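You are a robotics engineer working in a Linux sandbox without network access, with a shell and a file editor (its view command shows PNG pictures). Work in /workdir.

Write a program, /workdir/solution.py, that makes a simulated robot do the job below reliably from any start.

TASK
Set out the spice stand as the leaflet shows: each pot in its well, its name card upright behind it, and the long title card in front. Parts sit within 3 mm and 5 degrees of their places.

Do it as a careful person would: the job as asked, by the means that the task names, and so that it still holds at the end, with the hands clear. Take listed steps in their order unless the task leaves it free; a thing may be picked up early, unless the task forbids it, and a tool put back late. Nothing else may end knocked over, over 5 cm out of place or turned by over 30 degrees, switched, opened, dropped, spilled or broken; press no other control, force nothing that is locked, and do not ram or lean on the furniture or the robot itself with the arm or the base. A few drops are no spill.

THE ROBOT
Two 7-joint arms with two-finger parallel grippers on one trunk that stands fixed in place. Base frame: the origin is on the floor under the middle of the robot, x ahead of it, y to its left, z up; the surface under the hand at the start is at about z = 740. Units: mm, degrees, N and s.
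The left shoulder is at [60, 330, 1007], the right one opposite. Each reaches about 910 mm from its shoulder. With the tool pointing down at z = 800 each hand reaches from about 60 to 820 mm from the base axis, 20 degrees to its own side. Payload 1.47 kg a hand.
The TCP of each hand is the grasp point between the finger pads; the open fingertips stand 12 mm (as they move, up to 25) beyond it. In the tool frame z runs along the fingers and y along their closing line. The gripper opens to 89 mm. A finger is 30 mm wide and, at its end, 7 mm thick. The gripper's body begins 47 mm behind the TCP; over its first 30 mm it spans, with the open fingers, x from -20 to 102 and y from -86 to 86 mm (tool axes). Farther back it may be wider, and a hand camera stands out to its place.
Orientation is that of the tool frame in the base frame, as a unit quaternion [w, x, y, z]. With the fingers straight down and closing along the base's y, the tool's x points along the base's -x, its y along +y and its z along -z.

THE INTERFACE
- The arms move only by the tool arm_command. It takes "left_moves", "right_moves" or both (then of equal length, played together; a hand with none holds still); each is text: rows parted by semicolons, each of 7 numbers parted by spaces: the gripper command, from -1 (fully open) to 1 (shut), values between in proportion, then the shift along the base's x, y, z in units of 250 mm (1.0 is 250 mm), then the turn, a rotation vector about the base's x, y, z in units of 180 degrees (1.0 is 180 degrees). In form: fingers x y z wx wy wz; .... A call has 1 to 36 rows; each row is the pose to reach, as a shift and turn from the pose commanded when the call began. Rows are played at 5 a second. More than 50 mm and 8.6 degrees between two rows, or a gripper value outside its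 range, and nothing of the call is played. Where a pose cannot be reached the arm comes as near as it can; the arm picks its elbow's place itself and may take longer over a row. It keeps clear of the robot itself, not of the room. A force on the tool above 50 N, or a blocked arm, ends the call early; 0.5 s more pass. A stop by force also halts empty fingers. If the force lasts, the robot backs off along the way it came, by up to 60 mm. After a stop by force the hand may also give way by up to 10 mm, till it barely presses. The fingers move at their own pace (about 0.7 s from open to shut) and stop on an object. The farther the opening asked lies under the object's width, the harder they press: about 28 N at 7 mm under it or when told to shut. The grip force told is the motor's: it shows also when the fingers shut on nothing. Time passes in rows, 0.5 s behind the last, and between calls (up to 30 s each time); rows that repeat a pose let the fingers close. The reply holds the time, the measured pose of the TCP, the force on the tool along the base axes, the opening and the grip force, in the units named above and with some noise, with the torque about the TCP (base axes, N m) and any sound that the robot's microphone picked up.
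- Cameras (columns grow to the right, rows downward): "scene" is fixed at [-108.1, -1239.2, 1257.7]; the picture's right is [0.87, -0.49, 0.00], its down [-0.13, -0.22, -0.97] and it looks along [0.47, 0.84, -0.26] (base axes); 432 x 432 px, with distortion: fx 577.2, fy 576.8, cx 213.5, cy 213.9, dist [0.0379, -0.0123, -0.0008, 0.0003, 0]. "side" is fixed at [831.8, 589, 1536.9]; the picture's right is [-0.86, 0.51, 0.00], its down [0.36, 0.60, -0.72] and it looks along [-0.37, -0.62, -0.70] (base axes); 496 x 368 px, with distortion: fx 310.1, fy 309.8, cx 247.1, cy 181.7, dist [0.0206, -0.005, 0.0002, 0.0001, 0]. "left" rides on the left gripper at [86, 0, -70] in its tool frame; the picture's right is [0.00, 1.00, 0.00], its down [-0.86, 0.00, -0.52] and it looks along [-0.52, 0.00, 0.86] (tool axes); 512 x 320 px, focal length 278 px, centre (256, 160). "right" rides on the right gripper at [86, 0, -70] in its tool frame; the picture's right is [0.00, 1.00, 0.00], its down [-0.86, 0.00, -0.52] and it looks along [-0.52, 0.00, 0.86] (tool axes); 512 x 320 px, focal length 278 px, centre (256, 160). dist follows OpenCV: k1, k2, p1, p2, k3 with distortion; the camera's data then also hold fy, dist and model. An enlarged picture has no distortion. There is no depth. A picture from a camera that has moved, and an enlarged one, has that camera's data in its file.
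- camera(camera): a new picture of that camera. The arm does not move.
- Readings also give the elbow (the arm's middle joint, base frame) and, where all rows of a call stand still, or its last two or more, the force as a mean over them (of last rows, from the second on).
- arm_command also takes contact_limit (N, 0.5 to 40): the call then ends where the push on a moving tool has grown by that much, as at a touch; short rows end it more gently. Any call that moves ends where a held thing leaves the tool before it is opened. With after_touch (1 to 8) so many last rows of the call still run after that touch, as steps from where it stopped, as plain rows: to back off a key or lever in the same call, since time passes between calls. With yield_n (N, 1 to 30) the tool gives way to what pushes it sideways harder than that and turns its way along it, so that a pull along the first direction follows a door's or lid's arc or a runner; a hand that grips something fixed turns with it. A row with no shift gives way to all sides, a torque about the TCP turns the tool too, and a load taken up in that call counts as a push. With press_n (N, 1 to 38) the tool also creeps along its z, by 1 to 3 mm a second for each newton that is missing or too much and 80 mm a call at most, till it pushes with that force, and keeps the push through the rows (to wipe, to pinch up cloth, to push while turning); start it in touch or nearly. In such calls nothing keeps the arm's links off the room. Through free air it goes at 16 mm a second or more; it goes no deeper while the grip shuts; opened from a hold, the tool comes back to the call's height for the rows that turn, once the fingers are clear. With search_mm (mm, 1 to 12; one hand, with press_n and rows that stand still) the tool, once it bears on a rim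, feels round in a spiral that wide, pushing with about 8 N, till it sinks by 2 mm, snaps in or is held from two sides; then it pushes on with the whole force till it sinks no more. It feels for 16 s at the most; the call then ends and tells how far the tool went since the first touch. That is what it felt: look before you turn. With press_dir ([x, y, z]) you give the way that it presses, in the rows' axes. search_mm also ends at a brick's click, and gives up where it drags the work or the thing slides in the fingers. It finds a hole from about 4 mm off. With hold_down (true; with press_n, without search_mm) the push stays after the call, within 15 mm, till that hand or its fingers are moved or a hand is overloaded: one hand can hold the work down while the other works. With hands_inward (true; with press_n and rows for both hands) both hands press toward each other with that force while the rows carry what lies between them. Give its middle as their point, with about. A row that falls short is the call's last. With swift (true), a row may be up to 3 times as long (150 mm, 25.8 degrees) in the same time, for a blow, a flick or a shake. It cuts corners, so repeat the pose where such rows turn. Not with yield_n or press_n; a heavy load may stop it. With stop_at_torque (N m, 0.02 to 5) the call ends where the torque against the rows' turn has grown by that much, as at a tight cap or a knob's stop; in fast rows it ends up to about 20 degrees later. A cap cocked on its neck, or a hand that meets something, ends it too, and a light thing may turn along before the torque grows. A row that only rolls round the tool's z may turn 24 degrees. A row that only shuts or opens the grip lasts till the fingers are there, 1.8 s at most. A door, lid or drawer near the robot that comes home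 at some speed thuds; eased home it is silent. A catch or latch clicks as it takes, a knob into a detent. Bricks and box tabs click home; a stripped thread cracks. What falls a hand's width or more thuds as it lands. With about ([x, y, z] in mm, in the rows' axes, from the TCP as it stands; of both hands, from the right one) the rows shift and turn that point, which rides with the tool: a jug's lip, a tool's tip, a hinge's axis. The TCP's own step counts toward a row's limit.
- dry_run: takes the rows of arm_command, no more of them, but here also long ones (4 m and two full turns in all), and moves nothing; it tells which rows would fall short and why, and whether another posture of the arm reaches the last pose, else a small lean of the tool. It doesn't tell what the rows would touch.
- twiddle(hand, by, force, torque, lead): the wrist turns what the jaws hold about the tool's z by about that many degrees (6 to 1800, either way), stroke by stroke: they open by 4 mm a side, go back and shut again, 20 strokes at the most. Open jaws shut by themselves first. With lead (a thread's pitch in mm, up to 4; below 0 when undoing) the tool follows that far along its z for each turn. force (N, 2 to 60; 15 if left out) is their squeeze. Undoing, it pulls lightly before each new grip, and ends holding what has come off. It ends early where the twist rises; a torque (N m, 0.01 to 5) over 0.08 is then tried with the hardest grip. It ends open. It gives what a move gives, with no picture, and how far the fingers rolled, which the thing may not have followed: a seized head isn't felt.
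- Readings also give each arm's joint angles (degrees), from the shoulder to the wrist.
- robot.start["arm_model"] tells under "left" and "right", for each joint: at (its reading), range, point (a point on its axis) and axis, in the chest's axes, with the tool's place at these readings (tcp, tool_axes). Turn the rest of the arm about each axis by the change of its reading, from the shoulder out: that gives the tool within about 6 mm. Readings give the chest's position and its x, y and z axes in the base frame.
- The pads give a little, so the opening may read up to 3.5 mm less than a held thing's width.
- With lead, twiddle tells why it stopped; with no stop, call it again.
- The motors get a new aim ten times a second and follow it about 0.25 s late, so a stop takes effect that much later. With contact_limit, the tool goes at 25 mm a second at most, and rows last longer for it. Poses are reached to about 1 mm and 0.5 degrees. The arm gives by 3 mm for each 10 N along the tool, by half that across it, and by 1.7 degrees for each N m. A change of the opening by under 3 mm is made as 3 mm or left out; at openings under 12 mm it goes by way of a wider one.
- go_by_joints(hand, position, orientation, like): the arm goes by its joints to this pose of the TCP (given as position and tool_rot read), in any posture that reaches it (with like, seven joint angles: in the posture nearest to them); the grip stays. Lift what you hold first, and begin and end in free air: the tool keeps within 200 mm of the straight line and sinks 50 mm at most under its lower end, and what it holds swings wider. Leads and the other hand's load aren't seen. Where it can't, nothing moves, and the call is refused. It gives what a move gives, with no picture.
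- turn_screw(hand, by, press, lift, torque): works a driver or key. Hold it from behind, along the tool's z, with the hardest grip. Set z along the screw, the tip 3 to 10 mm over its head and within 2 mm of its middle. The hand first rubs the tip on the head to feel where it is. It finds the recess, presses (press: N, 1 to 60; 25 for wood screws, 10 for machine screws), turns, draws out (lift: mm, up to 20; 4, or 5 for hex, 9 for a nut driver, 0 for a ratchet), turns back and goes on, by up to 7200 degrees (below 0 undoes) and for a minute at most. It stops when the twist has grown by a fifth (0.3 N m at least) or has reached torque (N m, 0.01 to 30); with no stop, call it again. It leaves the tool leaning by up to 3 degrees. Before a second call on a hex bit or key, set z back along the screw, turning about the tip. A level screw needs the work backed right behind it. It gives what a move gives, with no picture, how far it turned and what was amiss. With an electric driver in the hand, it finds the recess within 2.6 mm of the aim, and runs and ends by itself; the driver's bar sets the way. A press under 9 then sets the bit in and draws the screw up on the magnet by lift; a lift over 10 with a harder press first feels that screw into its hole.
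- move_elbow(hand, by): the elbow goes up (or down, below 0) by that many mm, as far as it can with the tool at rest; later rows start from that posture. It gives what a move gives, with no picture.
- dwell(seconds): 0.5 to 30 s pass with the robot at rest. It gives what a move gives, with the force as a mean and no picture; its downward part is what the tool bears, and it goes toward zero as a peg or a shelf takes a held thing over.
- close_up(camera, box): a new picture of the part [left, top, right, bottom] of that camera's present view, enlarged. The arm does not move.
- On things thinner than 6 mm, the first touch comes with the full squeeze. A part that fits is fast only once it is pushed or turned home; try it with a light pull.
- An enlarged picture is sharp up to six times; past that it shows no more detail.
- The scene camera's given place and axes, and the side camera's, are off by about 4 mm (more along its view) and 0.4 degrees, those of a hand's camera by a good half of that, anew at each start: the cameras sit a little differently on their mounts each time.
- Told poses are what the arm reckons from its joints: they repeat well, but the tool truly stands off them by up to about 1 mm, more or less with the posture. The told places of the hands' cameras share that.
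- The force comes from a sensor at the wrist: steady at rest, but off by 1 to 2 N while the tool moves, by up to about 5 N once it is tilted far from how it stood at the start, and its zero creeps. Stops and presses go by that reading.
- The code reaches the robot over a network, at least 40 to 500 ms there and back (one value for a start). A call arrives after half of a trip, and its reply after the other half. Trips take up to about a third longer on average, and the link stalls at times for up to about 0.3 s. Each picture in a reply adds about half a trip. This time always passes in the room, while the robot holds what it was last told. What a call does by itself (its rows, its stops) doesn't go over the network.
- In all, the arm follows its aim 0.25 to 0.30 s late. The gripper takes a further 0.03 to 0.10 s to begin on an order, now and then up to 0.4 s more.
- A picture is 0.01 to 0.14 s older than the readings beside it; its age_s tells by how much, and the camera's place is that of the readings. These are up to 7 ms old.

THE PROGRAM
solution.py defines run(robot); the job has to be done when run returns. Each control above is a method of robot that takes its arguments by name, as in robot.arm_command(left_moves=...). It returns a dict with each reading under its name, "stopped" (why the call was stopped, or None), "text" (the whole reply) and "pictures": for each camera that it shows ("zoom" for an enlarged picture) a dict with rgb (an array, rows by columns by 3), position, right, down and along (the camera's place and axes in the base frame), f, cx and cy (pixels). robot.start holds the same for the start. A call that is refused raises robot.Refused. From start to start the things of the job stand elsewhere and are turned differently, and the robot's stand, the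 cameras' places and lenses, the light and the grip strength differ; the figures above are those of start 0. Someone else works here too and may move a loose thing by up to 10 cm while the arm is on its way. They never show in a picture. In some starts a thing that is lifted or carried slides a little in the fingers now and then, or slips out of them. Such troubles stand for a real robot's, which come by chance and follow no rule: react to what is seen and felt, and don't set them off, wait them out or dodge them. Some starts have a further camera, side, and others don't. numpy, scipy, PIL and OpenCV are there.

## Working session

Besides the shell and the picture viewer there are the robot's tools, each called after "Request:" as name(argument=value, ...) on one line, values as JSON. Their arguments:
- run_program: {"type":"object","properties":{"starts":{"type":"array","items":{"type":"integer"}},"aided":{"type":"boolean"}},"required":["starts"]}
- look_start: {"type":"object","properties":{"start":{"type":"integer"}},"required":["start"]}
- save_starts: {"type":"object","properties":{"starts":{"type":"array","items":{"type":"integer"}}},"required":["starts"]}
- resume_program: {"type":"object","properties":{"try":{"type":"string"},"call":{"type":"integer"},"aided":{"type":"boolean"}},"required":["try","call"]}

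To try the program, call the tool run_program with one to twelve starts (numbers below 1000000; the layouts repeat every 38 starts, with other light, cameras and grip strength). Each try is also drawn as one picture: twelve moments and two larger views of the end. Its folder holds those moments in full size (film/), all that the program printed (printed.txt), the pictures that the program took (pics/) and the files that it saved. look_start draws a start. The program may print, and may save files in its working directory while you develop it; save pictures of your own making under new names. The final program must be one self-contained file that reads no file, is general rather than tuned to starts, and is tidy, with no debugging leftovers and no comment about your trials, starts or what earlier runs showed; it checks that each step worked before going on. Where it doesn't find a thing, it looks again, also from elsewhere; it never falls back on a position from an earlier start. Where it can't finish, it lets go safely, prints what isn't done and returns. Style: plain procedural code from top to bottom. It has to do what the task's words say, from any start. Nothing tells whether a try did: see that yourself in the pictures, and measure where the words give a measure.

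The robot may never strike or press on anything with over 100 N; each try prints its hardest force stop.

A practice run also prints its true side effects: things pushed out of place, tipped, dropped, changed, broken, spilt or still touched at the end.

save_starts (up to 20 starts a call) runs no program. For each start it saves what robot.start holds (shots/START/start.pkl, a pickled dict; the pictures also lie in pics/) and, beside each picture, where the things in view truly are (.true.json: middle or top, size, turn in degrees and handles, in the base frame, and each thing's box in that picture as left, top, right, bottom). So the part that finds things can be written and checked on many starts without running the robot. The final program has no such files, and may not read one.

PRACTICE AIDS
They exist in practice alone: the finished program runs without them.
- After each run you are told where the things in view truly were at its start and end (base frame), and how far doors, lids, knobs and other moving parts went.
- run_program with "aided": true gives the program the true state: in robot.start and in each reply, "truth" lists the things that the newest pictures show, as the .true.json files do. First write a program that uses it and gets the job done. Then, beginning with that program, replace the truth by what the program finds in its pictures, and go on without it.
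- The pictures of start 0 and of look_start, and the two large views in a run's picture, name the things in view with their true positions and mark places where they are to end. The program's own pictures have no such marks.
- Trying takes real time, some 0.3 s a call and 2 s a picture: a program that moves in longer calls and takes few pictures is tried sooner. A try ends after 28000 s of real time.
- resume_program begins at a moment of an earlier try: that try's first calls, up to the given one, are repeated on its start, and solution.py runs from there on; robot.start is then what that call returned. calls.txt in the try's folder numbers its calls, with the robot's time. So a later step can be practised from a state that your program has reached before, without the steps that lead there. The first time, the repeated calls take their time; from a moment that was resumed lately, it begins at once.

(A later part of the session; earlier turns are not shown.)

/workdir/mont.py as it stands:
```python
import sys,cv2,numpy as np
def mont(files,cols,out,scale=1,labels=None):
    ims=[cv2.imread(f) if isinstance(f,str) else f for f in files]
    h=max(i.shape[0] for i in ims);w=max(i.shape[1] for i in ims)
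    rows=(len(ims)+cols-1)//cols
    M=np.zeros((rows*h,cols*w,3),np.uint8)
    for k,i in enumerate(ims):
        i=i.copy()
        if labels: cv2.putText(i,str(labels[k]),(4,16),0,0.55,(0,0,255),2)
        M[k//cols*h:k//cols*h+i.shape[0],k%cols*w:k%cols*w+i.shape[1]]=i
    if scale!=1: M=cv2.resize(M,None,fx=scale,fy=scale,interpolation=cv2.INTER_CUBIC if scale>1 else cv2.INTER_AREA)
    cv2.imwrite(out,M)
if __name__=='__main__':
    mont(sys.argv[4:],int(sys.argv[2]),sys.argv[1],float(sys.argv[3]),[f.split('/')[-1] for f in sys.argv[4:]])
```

View /workdir/v/a.png

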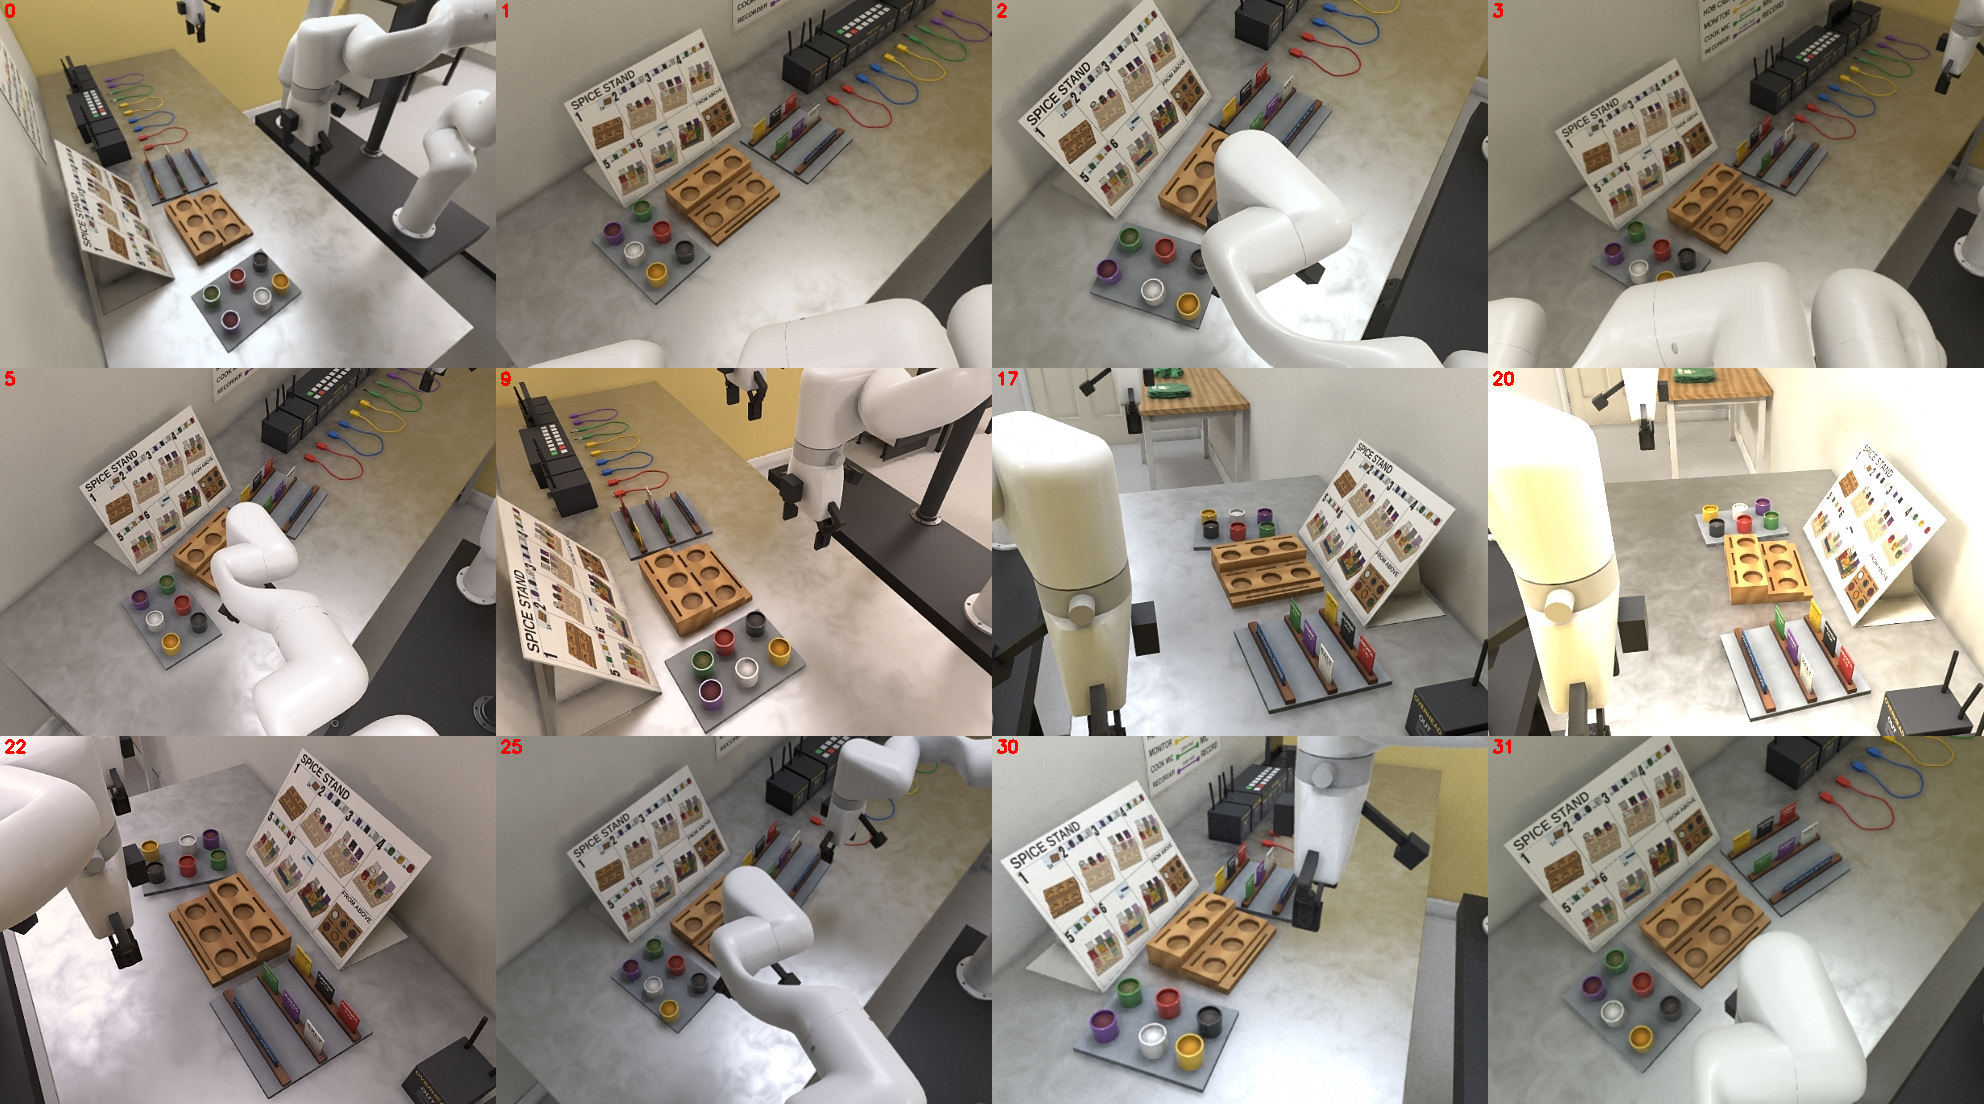

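View /workdir/v/b.png

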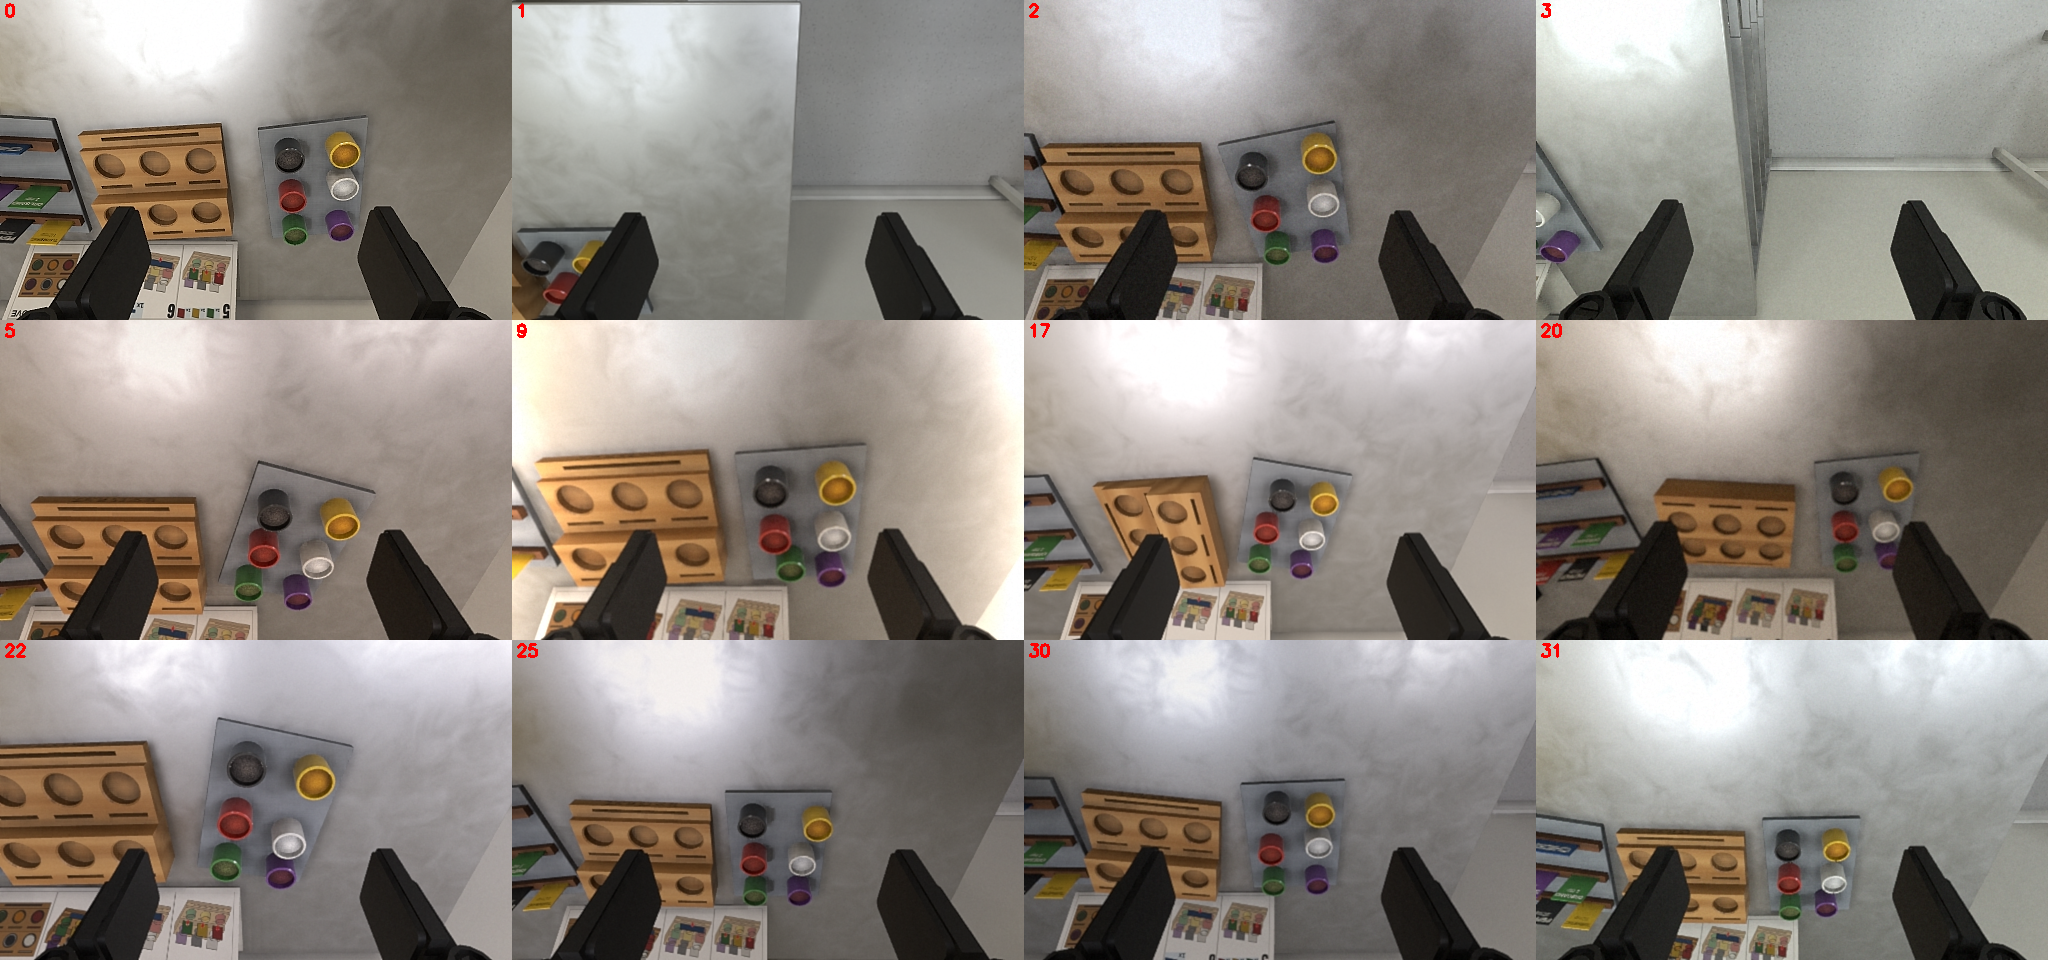

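View /workdir/v/c.png

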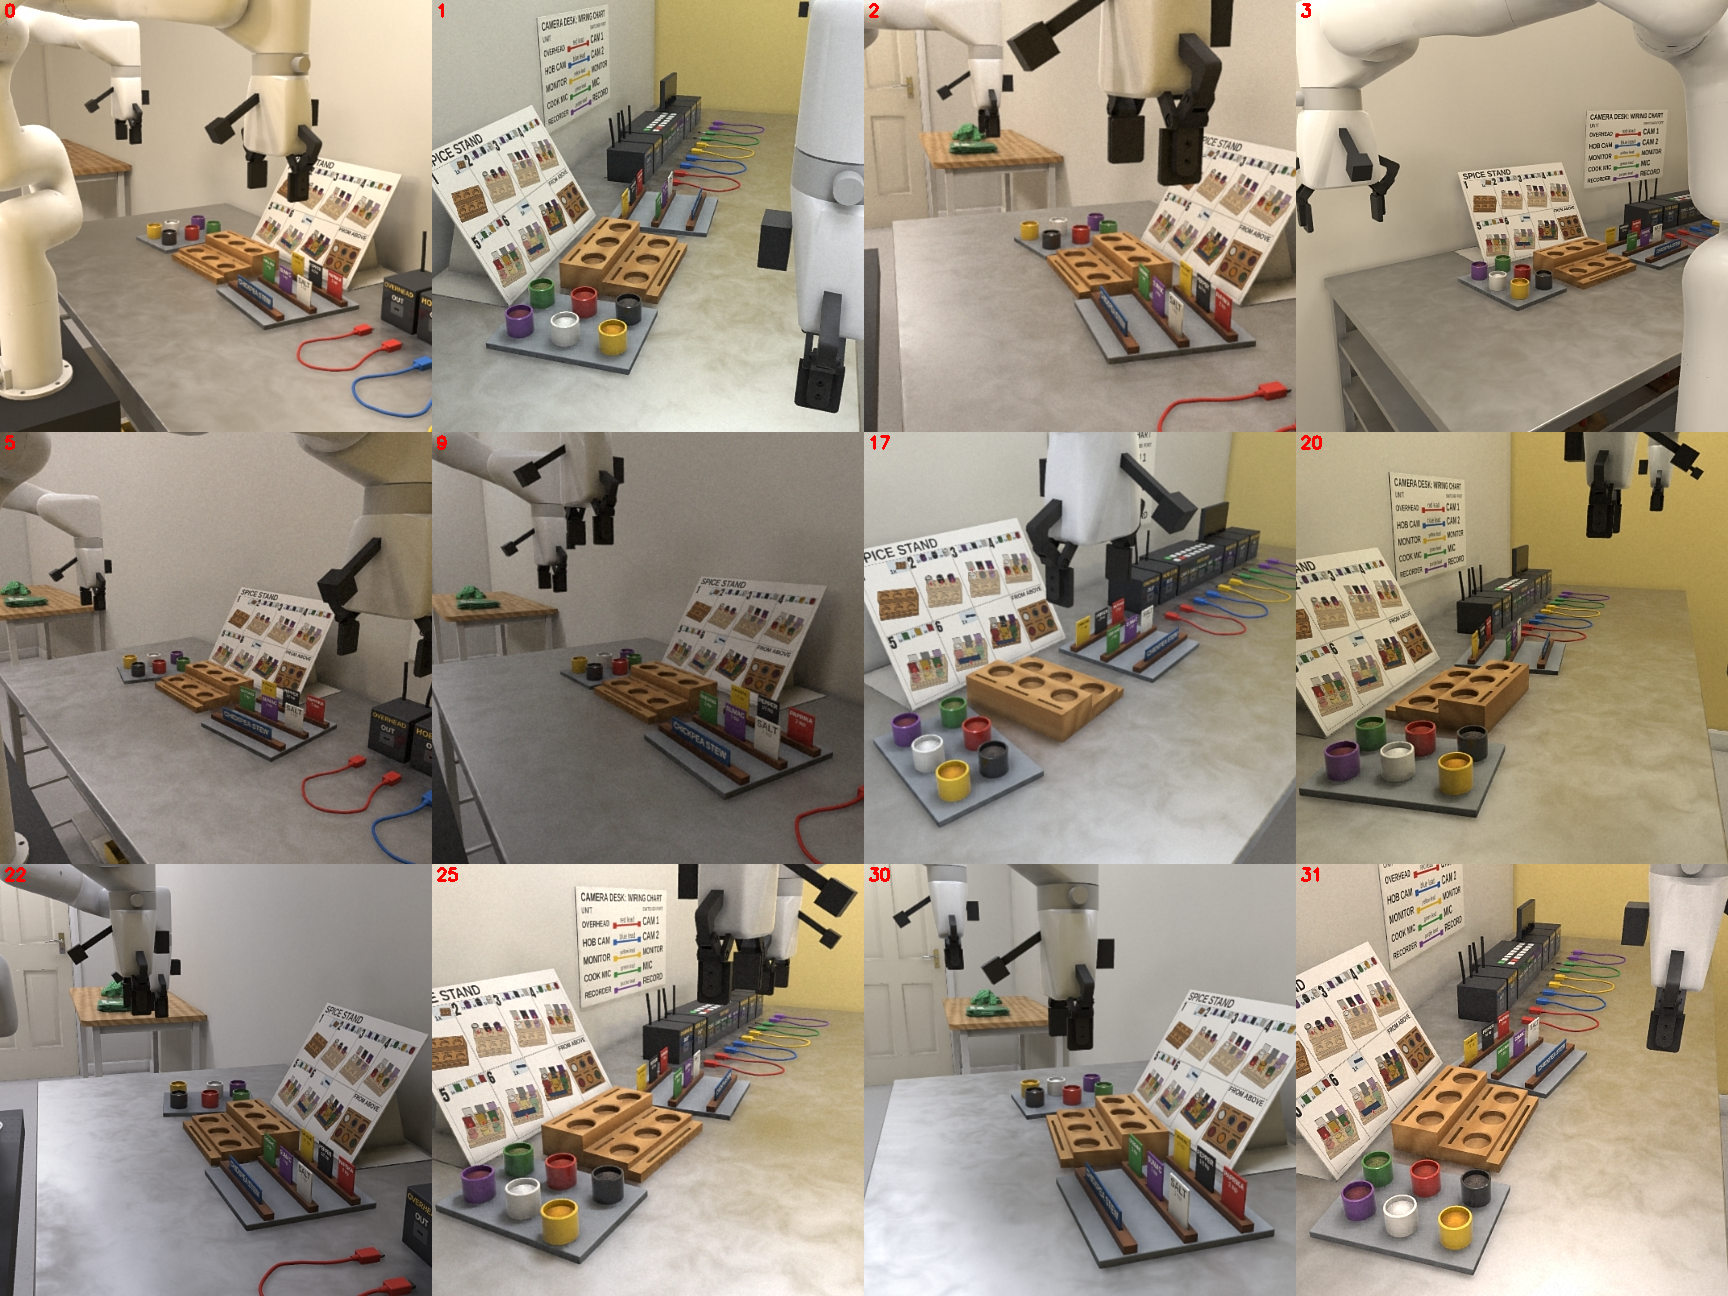

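```bash
cd /workdir; cat > lib0.py <<'E'
import numpy as np, cv2, pickle, time
from scipy.spatial.transform import Rotation as Rot
DOWN=np.array([[-1.,0,0],[0,1,0],[0,0,-1]])
S={}
def note(r):
    S['r']=r
    return r
def pose(h):
    q=S['r'][h+'_tool_rot']
    return np.array(S['r'][h+'_position'],float),Rot.from_quat([q[1],q[2],q[3],q[0]]).as_matrix()
def Rz(a): return Rot.from_euler('z',a,degrees=True).as_matrix()
def Ry(a): return Rot.from_euler('y',a,degrees=True).as_matrix()
def Rx(a): return Rot.from_euler('x',a,degrees=True).as_matrix()
def rows(h,p,R,g,step=40,astep=8):
    p0,R0=pose(h)
    d=np.array(p,float)-p0; w=Rot.from_matrix(R@R0.T).as_rotvec(degrees=True)
    n=int(max(1,np.ceil(np.linalg.norm(d)/step),np.ceil(np.linalg.norm(w)/astep)))
    return ';'.join(' '.join('%.5f'%v for v in [g,*(d*k/n/250),*(w*k/n/180)]) for k in range(1,n+1))
def move(robot,h,p,R,g=-1,step=40,astep=8,**kw):
    t=time.time()
    r=note(robot.arm_command(**{h+'_moves':rows(h,p,R,g,step,astep)},**kw))
    print('move',h,np.round(p,1),'->',r[h+'_position'],r['stopped'],r[h+'_wrist_force'],r[h+'_width'],r['clock'],list(r['pictures']),round(time.time()-t,1))
    return r
def save(name,pic):
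    d={k:pic[k] for k in pic}
    pickle.dump(d,open(name+'.pkl','wb'))
    cv2.imwrite(name+'.png',np.array(pic['rgb'])[:,:,::-1])
def project(pic,P):
    d=np.array(P,float)-pic['position']
    z=d@np.array(pic['along'])
    return np.stack([pic['cx']+pic['f']*(d@np.array(pic['right']))/z,pic['cy']+pic['f']*(d@np.array(pic['down']))/z],-1)
E
cat > prog.py <<'E'
def run(robot):
    note(robot.start)
    T={t['name']:t for t in robot.start['truth']}
    c=np.array(T['spice stand']['centre'])
    r=move(robot,'left',[c[0]-100,c[1],1000],Ry(-15)@DOWN)
    print(r['text'])
    print(type(r['pictures']))
    r=robot.camera(camera='left'); print(r['text'],r.keys()); save('a',r['pictures']['left'])
    for i,b in enumerate([[128,80,384,240],[160,130,260,230],[250,130,350,230],[200,60,300,130]]):
        r=robot.close_up(camera='left',box=b); save('a%d'%i,r['pictures']['zoom']); print({k:v for k,v in r['pictures']['zoom'].items() if k!='rgb'},r['pictures']['zoom']['rgb'].shape)
    r=move(robot,'left',[c[0]-20,c[1],1010],Ry(-40)@DOWN)
    r=robot.camera(camera='left'); save('b',r['pictures']['left'])
    for i,b in enumerate([[96,20,416,220],[128,40,256,120],[256,40,384,120],[128,110,256,190],[256,110,384,190]]):
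        r=robot.close_up(camera='left',box=b); save('b%d'%i,r['pictures']['zoom'])
    r=move(robot,'left',[c[0]-50,c[1],960],Ry(20)@DOWN)
    r=robot.camera(camera='left'); save('c',r['pictures']['left'])
    r=move(robot,'left',[c[0]+60,c[1],960],Ry(20)@DOWN)
    r=robot.camera(camera='left'); save('d',r['pictures']['left'])
    r=robot.close_up(camera='left',box=[96,20,416,220]); save('d0',r['pictures']['zoom'])
    r=move(robot,'left',[450,300,1000],DOWN)
    c=np.array(T['sumac name card']['centre'])
    r=move(robot,'right',[c[0]-100,c[1],920],DOWN)
    r=robot.camera(camera='right'); save('e',r['pictures']['right'])
    r=robot.close_up(camera='right',box=[96,20,416,220]); save('e0',r['pictures']['zoom'])
E
cat lib0.py prog.py > solution.py
```

```text
(no output)
```

Request:
run_program(starts=[0], aided=true)

```text
start 0: the program ran to its end; ended at 14 s after 22 calls; force stops 0; side effects: none; picture: runs/004_start0/film.png
truly, at the start (base frame, mm): spice stand middle [627.0, 5.0, 768.0], turned -86.0 degrees; paprika pot middle [646.0, 225.0, 771.0], turned -83.0 degrees; paprika name card middle [704.0, -343.0, 785.0], turned -94.0 degrees; turmeric pot middle [556.0, 296.0, 771.0], turned -83.0 degrees; turmeric name card middle [713.0, -199.0, 785.0], turned -94.0 degrees; oregano pot middle [725.0, 235.0, 771.0], turned -83.0 degrees; oregano name card middle [633.0, -194.0, 785.0], turned -94.0 degrees; salt pot middle [619.0, 306.0, 771.0], turned -83.0 degrees; salt name card middle [624.0, -338.0, 785.0], turned -94.0 degrees; pepper pot middle [566.0, 215.0, 771.0], turned -83.0 degrees; pepper name card middle [708.0, -271.0, 785.0], turned -94.0 degrees; sumac pot middle [715.0, 316.0, 771.0], turned -83.0 degrees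; sumac name card middle [629.0, -266.0, 785.0], turned -94.0 degrees; long title card middle [549.0, -261.0, 771.0], turned -94.0 degrees; grey pot board middle [641.0, 265.0, 746.0], turned -83.0 degrees; blue lead middle [556.0, -660.0, 743.0]
truly, at the end (base frame, mm): spice stand middle [627.0, 5.0, 768.0], turned -86.0 degrees; paprika pot middle [646.0, 225.0, 771.0], turned -83.0 degrees; paprika name card middle [704.0, -343.0, 785.0], turned -94.0 degrees; turmeric pot middle [556.0, 296.0, 771.0], turned -83.0 degrees; turmeric name card middle [713.0, -199.0, 785.0], turned -94.0 degrees; oregano pot middle [725.0, 235.0, 771.0], turned -83.0 degrees; oregano name card middle [633.0, -194.0, 785.0], turned -94.0 degrees; salt pot middle [619.0, 306.0, 771.0], turned -83.0 degrees; salt name card middle [624.0, -338.0, 785.0], turned -94.0 degrees; pepper pot middle [566.0, 215.0, 771.0], turned -83.0 degrees; pepper name card middle [708.0, -271.0, 785.0], turned -94.0 degrees; sumac pot middle [715.0, 316.0, 771.0], turned -83.0 degrees; sumac name card middle [629.0, -266.0, 785.0], turned -94.0 degrees; long title card middle [549.0, -261.0, 771.0], turned -94.0 degrees; grey card board middle [629.0, -266.0, 752.0], turned -94.0 degrees; red lead middle [556.0, -510.0, 743.0]
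move left [ 527.    5. 1000.] -> [527.1, 5.1, 1001.0] None [0.2, -0.1, 0.8] 88.7 1.6 [] 0.5
clock: 1.6
left_position: [527.1, 5.1, 1001.0]
left_tool_rot: [0.13, -0.001, 0.991, 0.0]
left_wrist_force: [0.2, -0.1, 0.8]
left_ft_torque: [0.01, 0.04, 0.0]
left_width: 88.7
left_grasp_force: 0.2
left_joint angles: [44.0, 9.2, -6.4, 103.9, -9.8, 55.4, -137.4]
left_elbow: [135.0, 266.0, 1288.1]
right_position: [357.6, -597.6, 1093.0]
right_tool_rot: [0.0, 0.0, 1.0, 0.0]
right_wrist_force: [0.3, 0.2, 0.0]
right_ft_torque: [-0.02, 0.04, 0.0]
right_width: 88.7
right_grasp_force: 0.1
right_joint angles: [-51.9, -15.1, 8.4, 111.8, 2.2, 83.2, 136.0]
right_elbow: [50.2, -304.0, 1303.1]
left joints allow a turn about the tool's z of: [40.0, -320.0]
chest position: [-0.2, 0.3, 1007.0]
chest axes: [[1.0, 0.0, 0.0001], [0.0, 1.0, -0.0001], [-0.0001, 0.0001, 1.0]]
<class 'dict'>
taken dict_keys(['stopped', 'text', 'taken', 'truth', 'pictures'])
{'position': array([ 425.4,    4.4, 1045.7]), 'right': array([-7.0e-04,  1.0e+00,  1.2e-03]), 'down': array([ 6.951e-01, -4.000e-04,  7.190e-01]), 'along': array([ 0.719 ,  0.0013, -0.6951]), 'f': 555.0, 'cx': 256.0, 'cy': 160.0, 'age_s': 0.094} (320, 512, 3)
{'position': array([ 425.4,    4.5, 1046.1]), 'right': array([-6.e-04,  1.e+00,  1.e-04]), 'down': array([6.94e-01, 3.00e-04, 7.20e-01]), 'along': array([ 7.20e-01,  4.00e-04, -6.94e-01]), 'f': 888.1, 'cx': 403.2, 'cy': 96.0, 'age_s': 0.084} (320, 512, 3)
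{'position': array([ 425.4,    4.6, 1046.3]), 'right': array([ 0.e+00,  1.e+00, -4.e-04]), 'down': array([6.932e-01, 2.000e-04, 7.208e-01]), 'along': array([ 7.208e-01, -4.000e-04, -6.932e-01]), 'f': 888.1, 'cx': 115.2, 'cy': 96.0, 'age_s': 0.074} (320, 512, 3)
{'position': array([ 425.4,    4.7, 1046.1]), 'right': array([ 0.e+00,  1.e+00, -4.e-04]), 'down': array([6.933e-01, 3.000e-04, 7.207e-01]), 'along': array([ 7.207e-01, -3.000e-04, -6.933e-01]), 'f': 1268.7, 'cx': 283.4, 'cy': 457.1, 'age_s': 0.097} (320, 512, 3)
move left [ 607.    5. 1010.] -> [606.7, 4.5, 1008.9] None [0.0, -0.8, 0.2] 88.7 3.4 [] 0.4
move left [577.   5. 960.] -> [577.6, 5.2, 960.1] None [-0.1, 0.1, 0.2] 88.7 6.4 [] 0.7
move left [687.   5. 960.] -> [581.7, 5.5, 959.7] None [0.0, 0.1, -0.2] 88.7 7.4 [] 0.3
move left [ 450  300 1000] -> [449.8, 300.7, 999.7] None [0.2, -0.3, -0.1] 88.7 10.2 [] 0.7
move right [ 529. -266.  920.] -> [528.7, -267.0, 921.0] None [0.5, 0.0, 0.1] 88.7 13.9 [] 0.9
```

```bash
cd /workdir/runs/004_start0; ls . pics film; cat calls.txt | cut -c1-200; python3 ../../mont.py ../../v/a.png 3 1.25 a.png a0.png b.png b0.png b1.png b2.png b3.png b4.png c.png d0.png e.png e0.png
```

```text
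.:
a.pkl
a.png
a0.pkl
a0.png
a1.pkl
a1.png
a2.pkl
a2.png
a3.pkl
a3.png
b.pkl
b.png
b0.pkl
b0.png
b1.pkl
b1.png
b2.pkl
b2.png
b3.pkl
b3.png
b4.pkl
b4.png
c.pkl
c.png
calls.txt
d.pkl
d.png
d0.pkl
d0.png
e.pkl
e.png
e0.pkl
e0.png
film
film.png
pics
printed.txt
solution.py

film:
00_0s.png
01_0s.png
02_6s.png
03_6s.png
04_6s.png
05_6s.png
06_14s.png
07_14s.png
08_14s.png
09_14s.png
10_14s.png
11_14s.png

pics:
000_left.json
000_left.png
000_right.json
000_right.png
000_scene.json
000_scene.png
000_side.json
000_side.png
002_left.json
002_left.png
003_zoom.json
003_zoom.png
004_zoom.json
004_zoom.png
005_zoom.json
005_zoom.png
006_zoom.json
006_zoom.png
008_left.json
008_left.png
009_zoom.json
009_zoom.png
010_zoom.json
010_zoom.png
011_zoom.json
011_zoom.png
012_zoom.json
012_zoom.png
013_zoom.json
013_zoom.png
016_left.json
016_left.png
018_left.json
018_left.png
019_zoom.json
019_zoom.png
023_right.json
023_right.png
024_zoom.json
024_zoom.png
1 1.6 s arm_command
2 1.6 s camera
3 1.7 s close_up
4 1.8 s close_up
5 1.9 s close_up
6 2.0 s close_up
7 3.4 s arm_command
8 3.4 s camera
9 3.5 s close_up
10 3.6 s close_up
11 3.7 s close_up
12 3.8 s close_up
13 3.9 s close_up
14 6.4 s arm_command
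15 6.5 s camera
16 7.4 s arm_command
17 7.4 s camera
18 7.5 s close_up
19 10.2 s arm_command
20 13.9 s arm_command
21 13.9 s camera
22 14.0 s close_up
```

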